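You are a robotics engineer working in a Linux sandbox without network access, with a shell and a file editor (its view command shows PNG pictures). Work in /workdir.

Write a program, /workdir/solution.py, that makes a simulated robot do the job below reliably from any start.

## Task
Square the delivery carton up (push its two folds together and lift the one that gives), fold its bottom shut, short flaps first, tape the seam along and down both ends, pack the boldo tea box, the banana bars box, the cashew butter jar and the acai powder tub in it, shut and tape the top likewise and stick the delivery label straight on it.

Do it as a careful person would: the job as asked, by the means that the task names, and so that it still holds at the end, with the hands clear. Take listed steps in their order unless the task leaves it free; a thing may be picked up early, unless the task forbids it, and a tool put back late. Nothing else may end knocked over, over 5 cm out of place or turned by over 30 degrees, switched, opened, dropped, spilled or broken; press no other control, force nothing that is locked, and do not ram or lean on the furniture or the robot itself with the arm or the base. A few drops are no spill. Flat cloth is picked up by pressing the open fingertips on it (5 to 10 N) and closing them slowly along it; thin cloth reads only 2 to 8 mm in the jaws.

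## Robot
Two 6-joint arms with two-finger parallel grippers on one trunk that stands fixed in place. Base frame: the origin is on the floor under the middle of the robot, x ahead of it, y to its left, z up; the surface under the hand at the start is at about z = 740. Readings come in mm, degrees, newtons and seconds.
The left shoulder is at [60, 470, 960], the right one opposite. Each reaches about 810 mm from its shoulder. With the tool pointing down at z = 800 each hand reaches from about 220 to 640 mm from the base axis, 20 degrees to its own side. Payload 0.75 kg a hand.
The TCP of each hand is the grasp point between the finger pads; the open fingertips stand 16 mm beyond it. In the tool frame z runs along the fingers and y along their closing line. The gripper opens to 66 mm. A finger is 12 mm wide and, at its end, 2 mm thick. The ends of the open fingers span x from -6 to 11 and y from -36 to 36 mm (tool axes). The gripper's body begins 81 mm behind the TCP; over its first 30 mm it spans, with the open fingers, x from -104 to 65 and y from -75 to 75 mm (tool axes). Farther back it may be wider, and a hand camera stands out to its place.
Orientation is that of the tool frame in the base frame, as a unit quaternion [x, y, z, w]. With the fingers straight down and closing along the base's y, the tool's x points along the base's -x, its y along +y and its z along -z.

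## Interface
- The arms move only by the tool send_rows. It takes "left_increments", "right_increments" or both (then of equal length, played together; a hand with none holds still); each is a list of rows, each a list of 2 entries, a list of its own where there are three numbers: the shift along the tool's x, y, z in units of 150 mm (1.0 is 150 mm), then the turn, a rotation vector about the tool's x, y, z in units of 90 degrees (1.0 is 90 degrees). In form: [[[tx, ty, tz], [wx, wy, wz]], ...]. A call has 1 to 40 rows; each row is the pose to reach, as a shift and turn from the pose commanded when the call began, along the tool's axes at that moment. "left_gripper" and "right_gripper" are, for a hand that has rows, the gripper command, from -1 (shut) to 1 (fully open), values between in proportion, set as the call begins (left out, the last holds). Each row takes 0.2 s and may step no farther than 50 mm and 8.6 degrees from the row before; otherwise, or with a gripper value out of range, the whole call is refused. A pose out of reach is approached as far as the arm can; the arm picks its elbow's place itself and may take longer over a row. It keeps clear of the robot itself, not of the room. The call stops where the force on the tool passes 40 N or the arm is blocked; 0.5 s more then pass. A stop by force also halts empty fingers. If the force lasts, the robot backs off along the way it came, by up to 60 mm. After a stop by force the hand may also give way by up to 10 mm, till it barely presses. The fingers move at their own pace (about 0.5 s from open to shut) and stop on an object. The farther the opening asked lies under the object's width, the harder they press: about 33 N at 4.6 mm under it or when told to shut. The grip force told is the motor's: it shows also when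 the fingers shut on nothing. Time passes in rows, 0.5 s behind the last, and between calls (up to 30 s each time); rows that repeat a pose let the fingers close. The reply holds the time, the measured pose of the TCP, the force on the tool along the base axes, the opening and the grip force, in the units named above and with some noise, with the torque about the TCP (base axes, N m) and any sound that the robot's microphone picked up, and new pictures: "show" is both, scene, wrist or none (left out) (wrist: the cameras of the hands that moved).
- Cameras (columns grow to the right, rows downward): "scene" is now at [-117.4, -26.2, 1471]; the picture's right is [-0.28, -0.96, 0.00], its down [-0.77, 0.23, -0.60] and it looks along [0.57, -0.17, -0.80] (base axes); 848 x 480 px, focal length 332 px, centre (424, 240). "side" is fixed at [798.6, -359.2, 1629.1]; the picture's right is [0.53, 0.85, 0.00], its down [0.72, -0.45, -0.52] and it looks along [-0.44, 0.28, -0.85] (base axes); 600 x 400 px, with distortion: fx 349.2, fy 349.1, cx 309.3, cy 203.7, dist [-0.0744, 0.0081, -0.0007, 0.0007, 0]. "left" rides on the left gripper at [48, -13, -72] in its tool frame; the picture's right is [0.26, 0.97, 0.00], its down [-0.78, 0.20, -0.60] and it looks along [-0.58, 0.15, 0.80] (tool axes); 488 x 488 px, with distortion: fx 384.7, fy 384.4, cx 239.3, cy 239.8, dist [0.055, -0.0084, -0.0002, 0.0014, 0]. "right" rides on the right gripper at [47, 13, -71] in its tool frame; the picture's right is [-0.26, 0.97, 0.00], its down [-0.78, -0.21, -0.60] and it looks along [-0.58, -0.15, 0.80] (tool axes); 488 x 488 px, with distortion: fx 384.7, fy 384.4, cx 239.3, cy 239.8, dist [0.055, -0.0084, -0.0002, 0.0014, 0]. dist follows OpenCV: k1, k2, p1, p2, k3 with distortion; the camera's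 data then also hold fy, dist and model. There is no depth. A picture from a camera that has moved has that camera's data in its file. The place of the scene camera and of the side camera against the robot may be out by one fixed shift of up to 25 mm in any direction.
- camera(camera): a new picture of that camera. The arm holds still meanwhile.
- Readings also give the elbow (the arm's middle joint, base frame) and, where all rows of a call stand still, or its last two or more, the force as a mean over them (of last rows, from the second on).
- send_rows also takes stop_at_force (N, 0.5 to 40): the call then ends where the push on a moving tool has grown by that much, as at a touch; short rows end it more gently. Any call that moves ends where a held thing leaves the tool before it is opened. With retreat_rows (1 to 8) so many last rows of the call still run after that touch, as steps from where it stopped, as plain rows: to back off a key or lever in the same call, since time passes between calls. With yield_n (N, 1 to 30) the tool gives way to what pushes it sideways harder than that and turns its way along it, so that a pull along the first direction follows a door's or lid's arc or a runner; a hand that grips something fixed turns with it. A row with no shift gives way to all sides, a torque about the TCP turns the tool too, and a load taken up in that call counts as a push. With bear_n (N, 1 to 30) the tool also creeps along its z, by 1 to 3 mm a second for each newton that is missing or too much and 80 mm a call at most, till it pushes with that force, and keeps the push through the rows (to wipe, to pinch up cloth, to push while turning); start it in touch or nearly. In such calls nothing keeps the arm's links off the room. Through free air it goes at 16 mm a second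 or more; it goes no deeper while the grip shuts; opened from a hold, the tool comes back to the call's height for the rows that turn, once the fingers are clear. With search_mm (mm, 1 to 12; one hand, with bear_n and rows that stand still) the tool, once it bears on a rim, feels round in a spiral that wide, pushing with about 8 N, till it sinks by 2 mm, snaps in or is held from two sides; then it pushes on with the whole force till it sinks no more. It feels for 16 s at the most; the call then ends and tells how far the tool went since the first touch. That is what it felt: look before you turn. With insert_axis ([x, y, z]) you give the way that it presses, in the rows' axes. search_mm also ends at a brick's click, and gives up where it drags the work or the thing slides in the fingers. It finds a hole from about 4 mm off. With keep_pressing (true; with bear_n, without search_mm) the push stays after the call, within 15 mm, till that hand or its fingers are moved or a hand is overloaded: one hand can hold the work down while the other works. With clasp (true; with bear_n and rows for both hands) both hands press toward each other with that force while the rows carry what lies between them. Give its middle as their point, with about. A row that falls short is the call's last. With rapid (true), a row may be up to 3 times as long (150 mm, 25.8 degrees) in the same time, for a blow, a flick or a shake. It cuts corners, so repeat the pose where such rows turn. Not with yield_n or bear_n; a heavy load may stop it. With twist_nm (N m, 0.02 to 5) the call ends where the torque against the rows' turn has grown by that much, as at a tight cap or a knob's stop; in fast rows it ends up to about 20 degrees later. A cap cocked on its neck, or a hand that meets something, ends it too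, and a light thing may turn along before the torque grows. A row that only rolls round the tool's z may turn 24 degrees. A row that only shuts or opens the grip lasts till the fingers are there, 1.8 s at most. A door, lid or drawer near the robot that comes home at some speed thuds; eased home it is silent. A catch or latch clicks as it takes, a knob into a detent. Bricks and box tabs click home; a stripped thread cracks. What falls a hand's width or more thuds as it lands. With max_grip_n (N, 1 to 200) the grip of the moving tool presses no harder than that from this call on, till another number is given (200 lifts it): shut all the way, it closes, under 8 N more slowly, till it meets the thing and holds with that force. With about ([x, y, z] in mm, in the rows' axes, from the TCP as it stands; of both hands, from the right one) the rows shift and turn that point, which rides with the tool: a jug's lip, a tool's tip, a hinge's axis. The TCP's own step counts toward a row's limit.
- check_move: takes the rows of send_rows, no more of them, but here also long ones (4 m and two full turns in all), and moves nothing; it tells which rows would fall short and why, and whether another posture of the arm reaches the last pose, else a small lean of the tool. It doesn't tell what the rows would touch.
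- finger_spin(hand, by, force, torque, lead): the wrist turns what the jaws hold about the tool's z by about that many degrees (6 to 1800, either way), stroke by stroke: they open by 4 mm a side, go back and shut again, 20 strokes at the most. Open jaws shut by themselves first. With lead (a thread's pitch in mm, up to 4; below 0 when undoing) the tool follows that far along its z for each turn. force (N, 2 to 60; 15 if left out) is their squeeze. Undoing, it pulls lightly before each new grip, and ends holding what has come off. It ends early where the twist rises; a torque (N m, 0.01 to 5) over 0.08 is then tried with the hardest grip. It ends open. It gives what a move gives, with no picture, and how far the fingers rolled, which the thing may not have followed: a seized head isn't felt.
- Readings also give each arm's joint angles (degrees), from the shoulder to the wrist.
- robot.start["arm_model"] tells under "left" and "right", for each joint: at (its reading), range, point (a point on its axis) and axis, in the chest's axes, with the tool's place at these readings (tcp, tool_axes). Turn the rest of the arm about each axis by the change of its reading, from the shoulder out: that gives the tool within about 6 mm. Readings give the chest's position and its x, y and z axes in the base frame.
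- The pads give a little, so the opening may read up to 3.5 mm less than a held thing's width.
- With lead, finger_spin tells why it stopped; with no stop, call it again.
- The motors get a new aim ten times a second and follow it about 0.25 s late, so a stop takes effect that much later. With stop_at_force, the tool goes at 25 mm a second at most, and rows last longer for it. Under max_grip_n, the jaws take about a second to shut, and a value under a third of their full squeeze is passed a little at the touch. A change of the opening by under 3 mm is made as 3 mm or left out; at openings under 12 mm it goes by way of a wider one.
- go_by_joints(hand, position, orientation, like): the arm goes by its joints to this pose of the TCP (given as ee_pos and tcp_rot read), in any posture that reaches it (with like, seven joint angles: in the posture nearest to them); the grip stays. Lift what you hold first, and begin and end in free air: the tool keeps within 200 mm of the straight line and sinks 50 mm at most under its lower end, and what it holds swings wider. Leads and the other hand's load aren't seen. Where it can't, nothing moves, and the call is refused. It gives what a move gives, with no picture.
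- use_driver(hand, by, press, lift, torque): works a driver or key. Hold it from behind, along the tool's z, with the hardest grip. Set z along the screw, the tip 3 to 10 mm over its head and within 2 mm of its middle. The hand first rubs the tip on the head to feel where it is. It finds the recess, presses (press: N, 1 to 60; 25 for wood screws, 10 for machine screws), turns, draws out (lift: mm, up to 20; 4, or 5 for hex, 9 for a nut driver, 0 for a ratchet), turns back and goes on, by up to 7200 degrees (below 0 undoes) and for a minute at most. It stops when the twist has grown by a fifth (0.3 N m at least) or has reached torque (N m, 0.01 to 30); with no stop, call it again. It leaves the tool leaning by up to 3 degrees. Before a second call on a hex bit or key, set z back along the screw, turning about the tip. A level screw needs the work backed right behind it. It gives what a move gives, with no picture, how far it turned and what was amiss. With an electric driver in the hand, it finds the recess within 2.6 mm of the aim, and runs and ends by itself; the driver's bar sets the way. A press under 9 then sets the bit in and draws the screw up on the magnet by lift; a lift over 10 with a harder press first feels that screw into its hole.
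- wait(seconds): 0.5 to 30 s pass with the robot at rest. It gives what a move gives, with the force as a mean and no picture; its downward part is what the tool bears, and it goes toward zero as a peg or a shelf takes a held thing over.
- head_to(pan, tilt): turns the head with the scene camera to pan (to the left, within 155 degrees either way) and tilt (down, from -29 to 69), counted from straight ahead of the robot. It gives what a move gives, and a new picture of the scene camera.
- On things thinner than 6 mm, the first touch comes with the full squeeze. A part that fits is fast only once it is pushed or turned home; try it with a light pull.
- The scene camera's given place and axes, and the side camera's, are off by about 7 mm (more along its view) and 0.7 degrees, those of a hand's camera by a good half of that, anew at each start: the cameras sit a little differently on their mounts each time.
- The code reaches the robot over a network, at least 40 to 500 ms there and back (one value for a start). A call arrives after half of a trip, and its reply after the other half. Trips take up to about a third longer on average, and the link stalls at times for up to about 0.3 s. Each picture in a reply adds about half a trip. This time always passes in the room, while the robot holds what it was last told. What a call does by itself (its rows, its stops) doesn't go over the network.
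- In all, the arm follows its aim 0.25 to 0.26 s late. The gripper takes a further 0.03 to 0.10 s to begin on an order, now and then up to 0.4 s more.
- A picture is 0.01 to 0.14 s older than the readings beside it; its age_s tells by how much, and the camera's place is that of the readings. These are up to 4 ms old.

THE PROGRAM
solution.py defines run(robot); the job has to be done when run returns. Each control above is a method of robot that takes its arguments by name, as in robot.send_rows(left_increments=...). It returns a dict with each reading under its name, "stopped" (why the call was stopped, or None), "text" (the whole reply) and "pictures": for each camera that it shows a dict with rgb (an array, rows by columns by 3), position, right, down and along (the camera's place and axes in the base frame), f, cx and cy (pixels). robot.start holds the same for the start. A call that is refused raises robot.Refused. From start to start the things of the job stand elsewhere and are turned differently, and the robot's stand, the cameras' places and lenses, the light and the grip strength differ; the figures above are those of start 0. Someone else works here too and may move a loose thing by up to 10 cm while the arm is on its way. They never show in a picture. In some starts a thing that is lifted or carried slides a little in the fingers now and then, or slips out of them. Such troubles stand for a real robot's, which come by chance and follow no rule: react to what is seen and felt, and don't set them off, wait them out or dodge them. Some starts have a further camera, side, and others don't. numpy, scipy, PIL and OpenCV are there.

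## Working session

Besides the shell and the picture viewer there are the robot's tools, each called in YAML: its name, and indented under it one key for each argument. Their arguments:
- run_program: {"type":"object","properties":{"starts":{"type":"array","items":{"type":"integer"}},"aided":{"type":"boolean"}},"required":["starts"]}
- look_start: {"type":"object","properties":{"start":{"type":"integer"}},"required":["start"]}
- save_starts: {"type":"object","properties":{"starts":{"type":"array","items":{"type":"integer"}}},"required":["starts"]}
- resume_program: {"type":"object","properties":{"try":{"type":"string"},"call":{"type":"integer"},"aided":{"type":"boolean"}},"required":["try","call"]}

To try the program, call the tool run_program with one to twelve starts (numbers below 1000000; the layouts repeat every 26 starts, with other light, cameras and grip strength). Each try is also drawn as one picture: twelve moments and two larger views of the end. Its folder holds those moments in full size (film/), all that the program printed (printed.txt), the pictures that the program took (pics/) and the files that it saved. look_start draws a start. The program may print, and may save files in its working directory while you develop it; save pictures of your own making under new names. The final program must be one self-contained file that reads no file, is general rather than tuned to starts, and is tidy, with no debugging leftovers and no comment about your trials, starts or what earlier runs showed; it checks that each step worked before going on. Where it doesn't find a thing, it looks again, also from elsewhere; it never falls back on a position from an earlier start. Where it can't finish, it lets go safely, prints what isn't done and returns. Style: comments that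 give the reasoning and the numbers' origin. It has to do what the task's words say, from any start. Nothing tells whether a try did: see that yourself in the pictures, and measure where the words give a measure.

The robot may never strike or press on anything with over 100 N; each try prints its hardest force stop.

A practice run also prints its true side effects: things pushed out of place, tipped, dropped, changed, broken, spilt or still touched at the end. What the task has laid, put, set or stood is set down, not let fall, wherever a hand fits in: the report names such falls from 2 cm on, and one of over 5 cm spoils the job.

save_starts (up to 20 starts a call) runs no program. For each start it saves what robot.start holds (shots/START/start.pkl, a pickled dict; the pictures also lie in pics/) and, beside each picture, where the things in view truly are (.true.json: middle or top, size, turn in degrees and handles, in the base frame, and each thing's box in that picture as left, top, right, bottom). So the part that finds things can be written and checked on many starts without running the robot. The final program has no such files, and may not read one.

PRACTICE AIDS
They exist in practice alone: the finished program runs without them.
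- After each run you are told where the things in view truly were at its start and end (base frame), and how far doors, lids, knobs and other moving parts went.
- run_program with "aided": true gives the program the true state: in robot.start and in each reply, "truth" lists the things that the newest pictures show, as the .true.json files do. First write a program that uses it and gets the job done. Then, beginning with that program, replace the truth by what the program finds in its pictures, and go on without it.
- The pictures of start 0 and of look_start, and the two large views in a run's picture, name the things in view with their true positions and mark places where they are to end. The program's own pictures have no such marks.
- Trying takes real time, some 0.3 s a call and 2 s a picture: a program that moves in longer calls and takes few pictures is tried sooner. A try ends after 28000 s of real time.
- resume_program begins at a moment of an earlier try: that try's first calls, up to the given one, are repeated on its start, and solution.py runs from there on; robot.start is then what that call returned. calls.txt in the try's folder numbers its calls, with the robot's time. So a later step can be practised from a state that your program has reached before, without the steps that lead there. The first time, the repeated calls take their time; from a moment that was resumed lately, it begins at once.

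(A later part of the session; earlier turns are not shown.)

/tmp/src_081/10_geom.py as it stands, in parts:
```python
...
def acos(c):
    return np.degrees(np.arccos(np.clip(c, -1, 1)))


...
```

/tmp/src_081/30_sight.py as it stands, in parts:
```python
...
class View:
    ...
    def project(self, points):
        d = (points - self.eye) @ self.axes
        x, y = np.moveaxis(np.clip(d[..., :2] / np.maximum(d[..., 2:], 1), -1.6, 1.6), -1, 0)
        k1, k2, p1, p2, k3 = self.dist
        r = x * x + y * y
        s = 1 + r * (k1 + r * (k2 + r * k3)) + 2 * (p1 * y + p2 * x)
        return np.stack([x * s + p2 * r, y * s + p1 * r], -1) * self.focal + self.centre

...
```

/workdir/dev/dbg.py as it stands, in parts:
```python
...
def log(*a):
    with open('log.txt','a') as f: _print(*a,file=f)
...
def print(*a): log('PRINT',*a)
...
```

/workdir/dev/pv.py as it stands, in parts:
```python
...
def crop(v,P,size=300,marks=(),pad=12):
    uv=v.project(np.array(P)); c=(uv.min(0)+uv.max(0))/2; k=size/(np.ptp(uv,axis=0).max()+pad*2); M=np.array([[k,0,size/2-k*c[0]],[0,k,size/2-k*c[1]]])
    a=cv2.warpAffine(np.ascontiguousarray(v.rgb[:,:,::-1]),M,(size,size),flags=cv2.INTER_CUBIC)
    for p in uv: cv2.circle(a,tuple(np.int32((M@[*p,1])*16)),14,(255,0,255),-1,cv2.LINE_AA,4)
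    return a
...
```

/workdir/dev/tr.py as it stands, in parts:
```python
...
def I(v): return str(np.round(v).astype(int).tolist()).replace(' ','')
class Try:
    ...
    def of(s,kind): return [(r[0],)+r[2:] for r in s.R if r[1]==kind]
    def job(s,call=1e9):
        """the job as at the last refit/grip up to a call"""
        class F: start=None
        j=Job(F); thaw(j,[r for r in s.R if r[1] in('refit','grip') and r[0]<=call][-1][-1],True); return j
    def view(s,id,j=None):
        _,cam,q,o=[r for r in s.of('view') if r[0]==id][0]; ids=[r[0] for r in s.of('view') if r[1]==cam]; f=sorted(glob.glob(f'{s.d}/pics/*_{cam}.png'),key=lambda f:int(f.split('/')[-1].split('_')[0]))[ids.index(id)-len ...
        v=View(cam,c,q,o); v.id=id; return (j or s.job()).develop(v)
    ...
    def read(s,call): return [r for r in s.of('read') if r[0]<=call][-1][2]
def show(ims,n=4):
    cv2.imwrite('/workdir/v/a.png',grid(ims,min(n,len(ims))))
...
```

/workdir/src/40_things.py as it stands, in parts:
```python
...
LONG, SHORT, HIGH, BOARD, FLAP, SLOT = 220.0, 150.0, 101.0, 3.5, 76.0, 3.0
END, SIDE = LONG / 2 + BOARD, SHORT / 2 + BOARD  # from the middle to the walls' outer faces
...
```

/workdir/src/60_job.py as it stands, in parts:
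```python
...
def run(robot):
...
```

View /workdir/v/a.png

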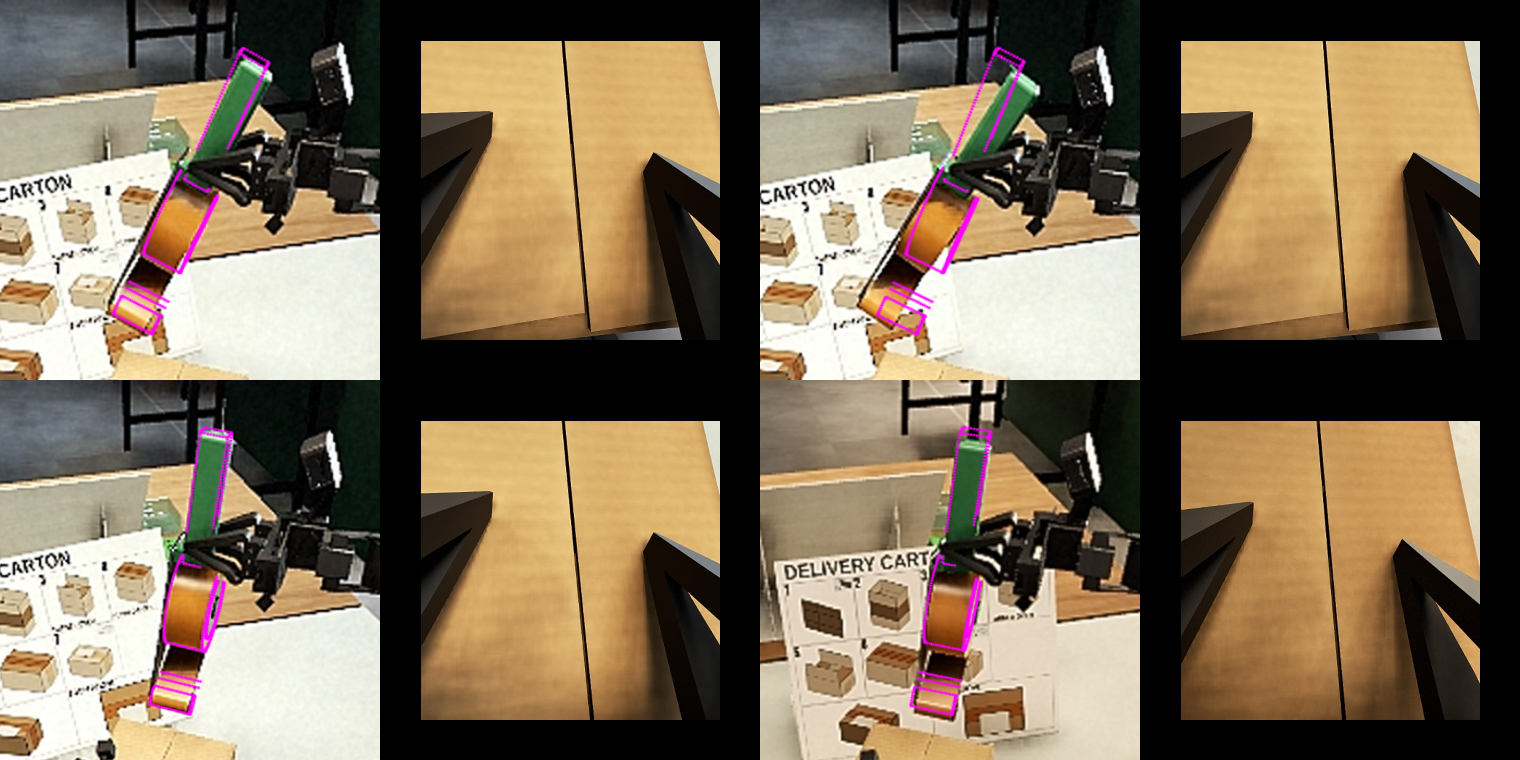

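```bash
cd /workdir && sed -n 95,276p src/25_room.py; grep -h "chose R \['down', 'up'\]\|chose R \['behind" runs/082_start20/log.txt | head -9; cd dev; python3 - <<'E'
from tr import *
for n,cs in ((20,range(227,235)),(20,range(269,276)),(20,range(312,319)),(8,range(271,278))):
  T=Try(n); o=[]
  for c,t in T.of('truth'):
    if c in cs and 'tape gun' in t:
        R=T.read(c)['right']['pose'][1]; o.append('%d gun t%d hand t%d x%.2f y%.2f'%(c,t['tape gun']['tilt'],acos(-R[2,2]),R[2,0],R[2,1]))
  print(*o,sep='; ')
E
```

```text
    @property
    def pose(self):
        return self.state[:3].copy(), rot_z(self.state[3])

    def allows(self, state, planning):
        """What some planning would give with the thing in another state; None if it would fail."""
        before, self.state = self.state, state
        plan, self.state = possible(planning), before
        return plan


class Room(Rig):
    """The robot among the things that it knows of."""

    def __init__(self, robot):
        super().__init__(robot)
        self.top = TABLE  # the table's height as the calibrated cameras and arms have it
        self.things = []
        self.held = {}    # by hand, the thing that it carries and that thing's pose in the tool frame
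        self.dice = np.random.default_rng(0)

    def obstacles(self, skip=()):
        """All parts round the arms but the things, and the parts with the tags, that are to be skipped."""
        parts = [block((700, 0, self.top - 50), (1800, 3000, 100), tag="table"), *STAND]
        parts += [part for thing in self.things if thing not in skip for part in thing.parts]
        return [part for part in parts if part.tag not in skip]

    def load(self, hand):
        thing, grip = self.held[hand]
        return placed(thing.shape(), grip)

    def body(self, hand, opening=None):
        """A function that gives the spheres of an arm and its load in a posture."""
        opening = self.opening(hand) if opening is None else opening
        load = filling(self.load(hand)) if hand in self.held else np.zeros((0, 4))

        def spheres(q):
            p, R = forward(hand, q)
            return np.vstack([arm_spheres(hand, q, opening), np.c_[p + load[:, :3] @ R.T, load[:, 3]]])
        return spheres

    def gauge(self, hand, opening=None, skip=()):
        """A function that tells a posture's gap to the things and the other arm."""
        parts, body = self.obstacles(skip), self.body(hand, opening)
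        others = [self.body(other)(self.arms[other].q) for other in HANDS if other not in (hand, *skip)]

        def gap(q):
            spheres = body(q)
            return min([gap_between(spheres, parts)] + [gap_of_spheres(spheres, other) for other in others])
        return gap

    def ease(self, hand, q):
        """By how many degrees a posture is on the safe side for what the hand carries.

        With the elbow straighter than this, friction reads as a force that stops the arm. With the
        tool steeper than this, the pads' friction no longer bears the gun's nose.
        """
        if self.arms[hand].load < HEAVY:
            return q[2] - 48
        return min(q[2] - 62, acos(abs(forward(hand, q)[1][2, 2])) - 47)

    def track(self, way):
        return np.array(self.tracks({way.hand: way.poses()}, 25, {way.hand: way.start})[way.hand])

    def swept(self, way):
        return np.vstack(list(map(self.body(way.hand, way.opening), self.track(way))))

    def judge(self, way, gap):
        """The least gap along a way, and how awkward its postures are."""
        try:
            track = self.track(way)
        except Trouble:
            return -np.inf, 0
        straight = max(0, 30 - np.abs(track[:, 4]).min()) + max(0, 55 - track[:, 2].min())
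        twisted = max(0, np.abs(track[:, [3, 5]]).max() - 155)
        far = np.abs(track[0] - self.arms[way.hand].q).max()
        return min(map(gap, track)), 0.3 * (straight + twisted) + 0.02 * far

    def choose(self, hand, ways, thing=None, opening=None, skip=(), least=3.0, enough=12.0):
        """Of several sets of legs that would do, the Way with most room; the earlier, the better liked."""
        best, best_score, gauge, good = None, -np.inf, self.gauge(hand, opening, skip), 0
        for rank, legs in enumerate(ways):
            if best_score > enough - 0.3 * rank or good >= 8:
                break
            for bend in (1, -1):
                way = Way(hand, legs, thing, opening, bend)
                if all(posture(hand, pose, bend) is not None for pose in way.poses()):
                    gap, awkward = self.judge(way, gauge)
                    score = min(gap, enough) - awkward - 0.3 * rank
                    good += gap >= least
                    if gap >= least and score > best_score:
                        best, best_score = way, score
        if best is None:
            raise Trouble(f"the {hand} hand has no room or reach for its next move")
        return best

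    def route(self, hand, goal, opening):
        """Rows to a posture: the shortest chain of free joint moves by way of poses above and behind both ends."""
        ends = [self.arms[hand].q, goal]
        gap = self.gauge(hand, max(opening, self.opening(hand)))
        tight = [(forward(hand, q)[0], gap(q)) for q in ends]
        ease = min(0, *(self.ease(hand, q) - 1 for q in ends))

        def free(q):
            # An end may lie close to things; the gap has to grow from there.
            p = forward(hand, q)[0]
            return self.ease(hand, q) >= ease and gap(q) >= min(ROOMY, *(g - 2 + 0.12 * norm(p - at) for at, g in tight))

        def passable(a, b):
            steps = 2 + int(np.abs(b - a) @ vec(11, 11, 8, 3, 4, 2) / 25)  # mm a degree, each joint
            return all(map(free, self.dice.permutation(np.linspace(a, b, steps))))

        nodes = list(ends)
        for q, back, up in itertools.product(ends, (0, 50, 130), (0, 50, 130, 250)):
            p, R = forward(hand, q)
            nodes.append(posture(hand, (p - back * R[:, 2] + up * Z, R), q[4]) if back or up else None)
        for t in self.dice.random(120):
            q = ends[0] + (goal - ends[0]) * t + self.dice.normal(vec(0, -15, 0, 0, 0, 0), vec(20, 20, 20, 40, 25, 25))
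            nodes.append(np.clip(q, LOWEST + 10, HIGHEST - 10))
        if ends[0][4] * goal[4] < 0:
            nodes += [np.r_[q[:4], bend, q[5]] for q in nodes[-60:] for bend in (-BENT - 2, BENT + 2)]
        nodes = np.array(ends + [q for q in nodes[2:] if q is not None and abs(q[4]) >= BENT and free(q)])
        scaled = nodes * vec(2, 2, 1.7, 1, 1, 1)
        cost, passed = cdist(scaled, scaled) + 5, set()
        # The wrist goes over to its other side only by a short step of that joint alone.
        rest = np.delete(nodes, 4, 1)
        cost[(np.outer(nodes[:, 4], nodes[:, 4]) < 0) & (cdist(rest, rest) > 0)] = np.inf
        cost[(np.outer(nodes[:, 4], nodes[:, 4]) < -(BENT + 3) ** 2)] = np.inf
        for _ in range(800):
            length, before = dijkstra(cost, indices=1, return_predecessors=True)
            if np.isinf(length[0]):
                break
            path = [0]
            while path[-1] != 1:
                path.append(before[path[-1]])
            for a, b in zip(path, path[1:]):
                if (a, b) not in passed and not passable(nodes[a], nodes[b]):
                    cost[a, b] = cost[b, a] = np.inf
                    break
                passed.add((a, b))
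            else:
                rows = [q for a, b in zip(path, path[1:]) for q in rows_between(hand, nodes[a], nodes[b])]
                return [q for q in rows if abs(q[4]) >= BENT]
        raise Trouble(f"the {hand} arm finds no free way")

    def travel(self, *ways):
        """Take the hands through free air to where their ways begin, together where they keep apart."""
        tracks = {way.hand: self.route(way.hand, way.start, way.opening or 0) for way in ways}
        grip = {way.hand: way.opening for way in ways if way.opening is not None}
        rows = max(3, *map(len, tracks.values()))
        tracks = {hand: track + track[-1:] * (rows - len(track)) for hand, track in tracks.items()}
        over = [hand for hand, track in tracks.items() if track[-1][4] * self.arms[hand].q[4] < 0]
        if len(ways) == 2:
            bodies = [map(self.body(hand, WIDE), track) for hand, track in tracks.items()]
            if over or min(map(gap_of_spheres, *bodies)) < ROOMY:
                for way in ways:
                    self.travel(way)
                return
        for hand in over:
            row = next(k for k, q in enumerate(tracks[hand]) if q[4] * self.arms[hand].q[4] < 0)
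            self.play({hand: tracks[hand][:row] or [self.arms[hand].q]}, grip)
            tracks[hand] = tracks[hand][row:]
            self.swing(hand, tracks[hand][0])
        self.play(tracks, grip)

    def do(self, names, *ways):
        """Go along the named legs, one after the other, the hands in step."""
        for name in names.split():
            poses = {way.hand: way.poses(name) or [self.arms[way.hand].aim] for way in ways}
            count = max(map(len, poses.values()))
            self.move({hand: some + some[-1:] * (count - len(some)) for hand, some in poses.items()},
                      min(way.legs[name].pace for way in ways),
                      push={way.hand: way.frame[1] @ way.legs[name].push for way in ways})

    def park(self, *hands):
        """Raise arms over their own shoulders' line, where they hide nothing and are in no one's way."""
        stands = [Stand(hand, np.r_[0, -25, 95, self.arms[hand].q[3:]]) for hand in hands]
        stands = [stand for stand in stands if np.abs(stand.start - self.arms[stand.hand].q).max() > 5]
        if stands:
            self.travel(*stands)


    chose R ['down', 'up'] [0] gap 40 [-5,40,71,0,69,143]
    chose R ['behind', 'stick'] [0] gap 54 [9,31,69,-83,-56,81]
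    chose R ['down', 'up'] [0] gap 40 [-23,44,78,28,104,120]
    chose R ['down', 'up'] [0] gap 40 [-5,40,71,0,69,143]
    chose R ['behind', 'stick'] [0] gap 55 [10,30,71,-82,-55,80]
    chose R ['down', 'up'] [0] gap 40 [-23,45,78,28,104,119]
    chose R ['down', 'up'] [0] gap 39 [-4,40,71,0,69,143]
    chose R ['behind', 'stick'] [0] gap 56 [10,29,73,-81,-54,79]
    chose R ['down', 'up'] [0] gap 39 [-23,45,77,28,105,120]
```

```bash
cd /workdir && for f in runs/07[4-9]_*/log.txt runs/08[0-2]_*/log.txt; do sed -n '/== 1/,/== 2/p' $f | grep -B1 -A3 ' slide R' | grep -v 'chose\|away' | sed 's/ *see carton \[[0-9, ]*\]//; s/ t[0-9]* slide R//; s/o0 C.*//' | tr '\n' ' ' | cut -c1-210 | sed "s|^|$(dirname $f | sed s/runs.//) |"; done; head -5 runs/082_start7/printed.txt; sed -n 124,131p runs/082_start7/calls.txt | cut -c1-200
```

```text
074_start2  0.58 [507,-49,735,-74,2] d[-1,0,0,0,0]   #82 m[0,5,3] F[10,6,4] o66 C[476,-160,746] y-99 t2 W2   0.58 [469,-158,735,-98,2] d[39,2,0,-8,0]  0.57 [470,-158,735,-98,2] d[1,0,0,0,0]   #90 m[6,-1,5] F[10,6,6] o65 C
074_start3  0.56 [359,-200,742,-81,2] d[1,0,0,0,0]   #103 m[-2,-3,2] F[-14,-8,21] o65 W2   0.57 [417,-165,742,-80,2] d[-13,-5,0,10,0]  0.57 [417,-165,742,-81,2] d[1,0,0,0,0]   #111 m[-3,-1,2] F[-15,-9,22] o65 W2   0.57 [4
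075_start0  0.59 [380,-185,739,-92,2] d[0,0,0,0,0]   #103 m[-5,-2,1] F[-13,-6,19] o0 W2   0.61 [419,-158,739,-89,2] d[-1,2,0,1,0] 
075_start2  0.58 [507,-50,735,-74,2] d[-1,0,0,0,0]   #82 m[0,5,3] F[10,7,4]   0.59 [450,-145,735,-87,2] d[14,15,0,1,0] 
075_start5  0.53 [414,-201,737,-70,2] d[0,0,0,0,0]   #101 m[-4,-3,-1] F[-11,-10,15] o0 W2   0.55 [476,-153,737,-59,2] d[27,6,0,24,0] --  0.55 [476,-153,737,-59,2] d[0,1,0,0,0]   #109 m[-3,-2,-1] F[10,2,-3] o0 W2   0.08 [4
078_start2  0.58 [507,-49,735,-74,2] d[0,0,0,0,0]   #82 m[0,5,3] F[9,7,2]   0.59 [450,-146,735,-87,2] d[14,14,0,1,0] 
078_start3  0.59 [360,-199,742,-81,2] d[0,1,0,0,0]   #109 m[-6,0,2] F[-14,-9,19] o0 W2   0.56 [443,-157,742,-95,2] d[3,3,0,-5,0] 
078_start8  0.61 [482,-142,739,-74,2] d[0,1,0,0,0]   #103 m[2,-4,0] F[10,3,1]   0.60 [479,-119,739,-100,2] d[38,-9,0,-10,0] 
079_start0  0.60 [383,-186,737,-92,2] d[1,0,0,0,0]   #105 m[-3,-3,3] F[-13,-9,23] o0 W2   0.62 [421,-158,737,-91,2] d[1,2,0,-1,0] 
079_start2  0.59 [507,-50,736,-74,2] d[0,0,0,0,0]   #82 m[0,5,2] F[9,7,3]   0.57 [467,-150,736,-94,2] d[23,10,0,-2,0] 
079_start8  0.60 [482,-143,739,-74,2] d[1,0,0,0,0]   #104 m[2,-6,0] F[10,3,1]   0.61 [475,-116,739,-97,2] d[34,-6,0,-7,0] 
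081_start0  0.60 [383,-186,738,-91,2] d[1,0,0,0,0]   #104 m[-1,-3,3] F[-12,-8,22] o0 W2   0.61 [425,-158,738,-91,2] d[6,2,0,-1,0] --   #551 t838 pinch R m[0,-1,2] F[2,1,5] o36 C[458,-213,792] y-28 t90 W88 B:?,89,?,90 T:10
081_start14   #504 t840 pinch R m[-1,-3,0] F[2,1,4] o36 C[522,-211,792] y-29 t90 W87 B:89,?,?,90 T:10,0,0,-1    #507 m[0,-6,-3] F[-10,-8,-2] o3 C[513,-76,792] y-30 t90 W87 B:89,?,?,90 T:10,0,0,0   0.47 [476,-142,844,-29,-1
081_start8  0.61 [481,-142,739,-73,2] d[0,0,0,0,0]   #107 m[3,-6,1] F[11,2,3]   0.60 [471,-117,739,-97,2] d[29,-7,0,-6,0] --   #542 t848 pinch R m[2,-1,4] F[2,1,4] o36 C[459,-212,792] y-26 t90 W87 B:?,89,?,90 T:0,0,0,-1  
082_start11   #571 t971 pinch R m[0,-2,1] F[1,1,4] o36 C[462,-206,792] y-26 t90 W87 B:?,89,?,90 T:0,0,0,-1    #574 m[0,-6,-2] F[-9,-8,-2] o2 C[469,-69,792] y-28 t90 W87 B:?,89,?,90   0.46 [431,-138,842,-27,2,1,-3,0,90] d[1
082_start14   #577 t938 pinch R m[-2,-1,-1] F[2,1,4] o36 C[531,-214,792] y-27 t90 W87 B:89,?,?,90 T:0,0,0,-1    #580 m[-1,-4,-3] F[-10,-7,-2] o3 C[514,-73,792] y-28 t90 W87 B:89,?,?,90   0.44 [476,-138,844,-27,1,1,0,-1,90]
082_start15  0.58 [461,-219,740,-54,2] d[0,1,0,0,0]   #103 m[3,-4,-1] F[11,1,1]   0.41 [461,-174,740,-95,2] d[64,-12,0,-11,0] --  0.58 [473,-174,740,-97,2] d[1,0,0,0,0]   #116 m[6,-5,2] F[11,7,3]   0.61 [427,-162,740,-85,2
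082_start20   #639 t940 pinch R m[0,-1,0] F[1,0,4] o36 C[520,-207,792] y-27 t90 W87 B:89,?,?,90 T:0,0,0,-1    #642 m[-1,-4,-1] F[-9,-8,-2] o2 C[512,-69,792] y-28 t89 W87 B:89,?,?,90   0.46 [476,-138,845,-28,2,2,-2,-1,90] d
082_start3  0.59 [360,-199,742,-81,2] d[1,0,0,0,0]   #106 m[-5,1,3] F[-14,-8,20] o0 W2   0.56 [441,-156,742,-90,2] d[1,4,0,0,0] --   #617 t965 pinch R m[0,-1,1] F[2,1,5] o36 C[460,-205,792] y-26 t90 W87 B:?,89,?,90    #62
082_start7  0.57 [438,-309,742,-110,2] d[-1,0,0,0,0]   #128 m[13,-15,0] F[-7,-12,16]   0.01 [430,-159,742,-97,2] NO   EXC <run_path>.Trouble: the carton is not where it should be < follow:1622 < drag:1885 < square:1922 < 
082_start8  0.61 [482,-141,739,-74,2] d[0,1,0,0,0]   #123 m[2,-6,0] F[10,3,0]   0.61 [475,-119,739,-98,2] d[33,-9,0,-7,0] 
124 284.8 s go_by_joints
125 289.2 s send_rows
126 289.7 s camera
127 295.6 s send_rows
128 296.1 s camera
129 297.9 s send_rows
130 298.3 s camera
131 302.8 s send_rows
```

```bash
cd /workdir/dev && sed -n 95,112p ../src/30_sight.py; cat > tw.py <<'E'
"""tw.py run.. : the near wall and the top, rectified, after each taping"""
from tr import *
import re
ims=[]
for d in sorted(sum((glob.glob(f'/workdir/runs/{r}*') for r in sys.argv[1:]),[])):
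    L=open(d+'/log.txt').read(); T=None
    for m in re.finditer(r'cut0 R.*?up R.*?see carton \[(\d+)\]',L,re.S):
        T=T or Try(d); c=int(m[1]); j=T.job(c); j.carton.state=[r for r in T.of('fitted') if r[0]==c and r[1]=='carton'][-1][2]; v=T.view(c,j); p,R=j.carton.pose
        s,y=np.meshgrid(np.arange(-235,80,1.0),np.arange(60,-60,-1.0),indexing='ij')
        P=p+np.stack([-END-np.minimum(s,0),y,BOARD-np.maximum(s,0)],-1)@R.T; uv=np.float32(v.project(P))
        a=cv2.remap(np.ascontiguousarray(v.rgb[:,:,::-1]),uv,None,cv2.INTER_CUBIC); a[235:]=np.clip(a[235:]*1.7,0,255)
        for k in(235,255,275,295): a[k,:12]=255
        cv2.putText(a,d.split('/')[-1].replace('_start',':')+' %d'%c,(2,12),0,.42,(255,0,0),1); ims.append(a)
        if os.environ.get('V'):
            t=cv2.remap(v.tones,uv,None,cv2.INTER_LINEAR)[...,1]; print(d[-11:],c,I(100*(t[:,48:72].mean(1)-np.r_[t[:,:18].T,t[:,-18:].T].mean(0))[[20,120,220,*range(245,310,5)]]))
show(ims,13)
E
V=1 python3 tw.py 081 082
```

```text
        """The cosine and sine of twice the angle of the edges' normal; faint or tangled edges count little."""
        gx, gy = (cv2.Sobel(self.contrast, -1, *order) / 8 for order in ((1, 0), (0, 1)))
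        xx, yy, xy = (gx * gx).sum(2), (gy * gy).sum(2), (gx * gy).sum(2)
        field = np.dstack([xx - yy, 2 * xy]) / (xx + yy + 40)[..., None]
        return cv2.GaussianBlur(field, None, 3.0 if self.name in HANDS else 1.0)

    def likeness(self, points, colour):
        """From 0 to 1, how like a colour the picture is at points. Bright light pales the strong colours."""
        colour = vec(*COLOURS[colour])
        off = (look_up(self.tones, self.project(points)) - self.white - colour) / (vec(0.3, 0.1, 0.06) + abs(colour) / 4)
        return np.exp(-0.5 * (off * off).sum(-1))


def look_up(image, pixels):
    """An image's values at pixels; 0 outside it."""
    u, v = np.moveaxis(np.rint(pixels).astype(int), -1, 0)
    inside = (u > 2) & (v > 2) & (u < image.shape[1] - 3) & (v < image.shape[0] - 3)
    values = image[v * inside, u * inside]
/081_start0 305 [91,86,83,63,52,53,54,51,48,49,50,50,43,27,9,1]
081_start14 277 [85,81,81,24,0,-2,-1,-1,0,0,1,0,0,2,2,0]
081_start19 281 [90,83,84,89,91,86,86,88,87,87,91,93,81,49,10,1]
082_start11 314 [80,77,75,82,74,73,75,74,74,75,76,70,53,29,11,3]
082_start11 728 [76,79,72,59,55,53,52,49,47,45,44,44,44,45,44,43]
082_start14 335 [82,79,79,77,72,77,76,74,75,74,72,69,53,23,6,2]
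082_start14 730 [80,81,76,12,12,33,57,66,61,58,56,51,48,49,48,47]
082_start14 837 [79,80,77,65,63,59,57,56,52,51,51,52,53,52,52,49]
082_start19 296 [89,80,84,92,92,91,90,89,86,93,94,87,75,36,5,-1]
082_start20 384 [84,76,78,76,78,77,76,75,74,76,75,70,60,31,8,1]
082_start20 798 [82,79,73,66,65,64,61,56,50,48,45,44,45,48,47,46]
/082_start3 326 [76,80,77,80,71,74,75,74,71,72,74,73,65,38,10,2]
/082_start3 770 [83,79,77,57,55,55,54,52,51,50,51,51,50,50,50,48]
/082_start8 346 [29,-50,1,6,7,9,11,12,13,18,19,22,24,23,26,28]
```

View /workdir/v/a.png

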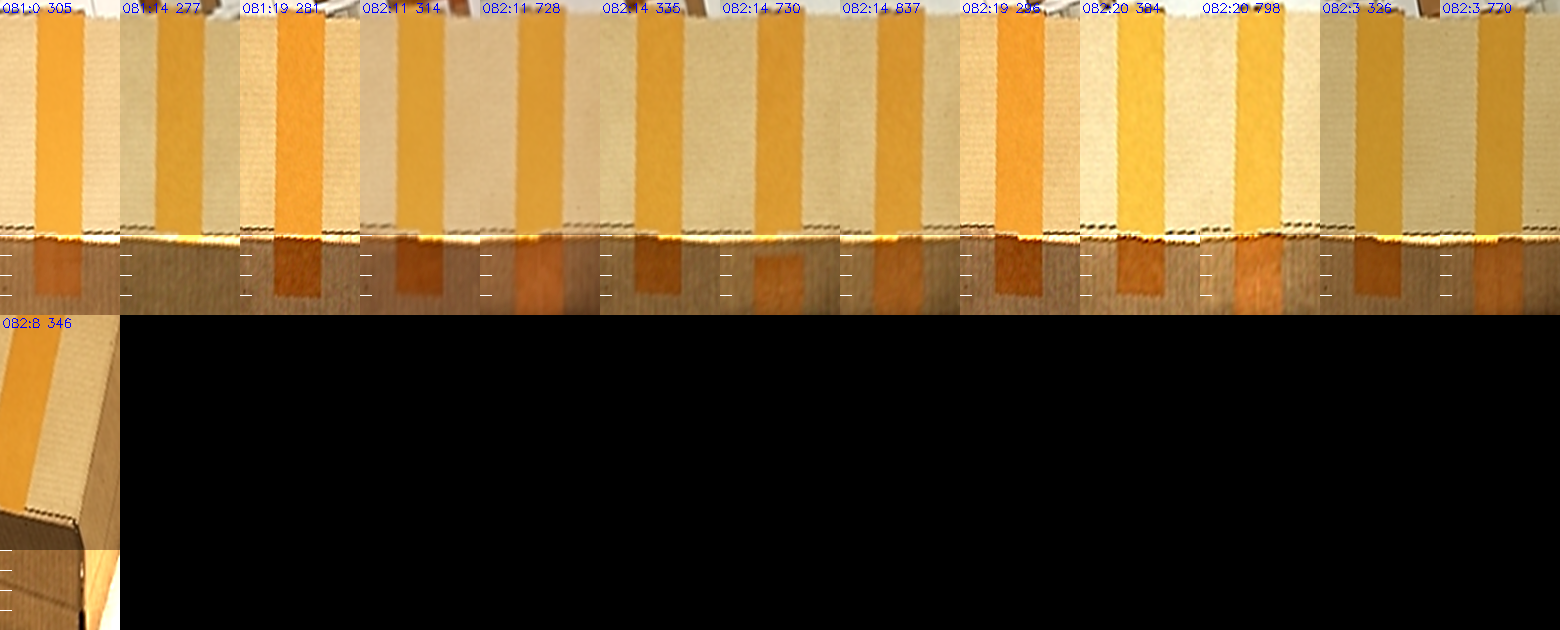

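```bash
cd /workdir/dev && cat > pk2.py <<'E'
from tr import *
import re
ims=[]
for n in sys.argv[1:]:
    T=Try(n if '_' in n else int(n)); L=open(T.d+'/log.txt').read(); L=L[L.index('== 6'):]
    for m in re.finditer(r'away R[^\n]*\n    see carton \[(\d+), (\d+)\]',L):
        ims.append(cv2.resize(T.view(int(m[2])).rgb[::-1,::-1,::-1],(260,260)))
    for c in (int(m[1]),[r[0] for r in T.of('view') if r[1]=='scene'][-1]):
        j=T.job(c); ims.append(crop(T.view(c,j),[j.carton.state[:3]],260,pad=85))
show(ims,6)
E
python3 pk2.py 3 14 20
```

```text
(no output)
```

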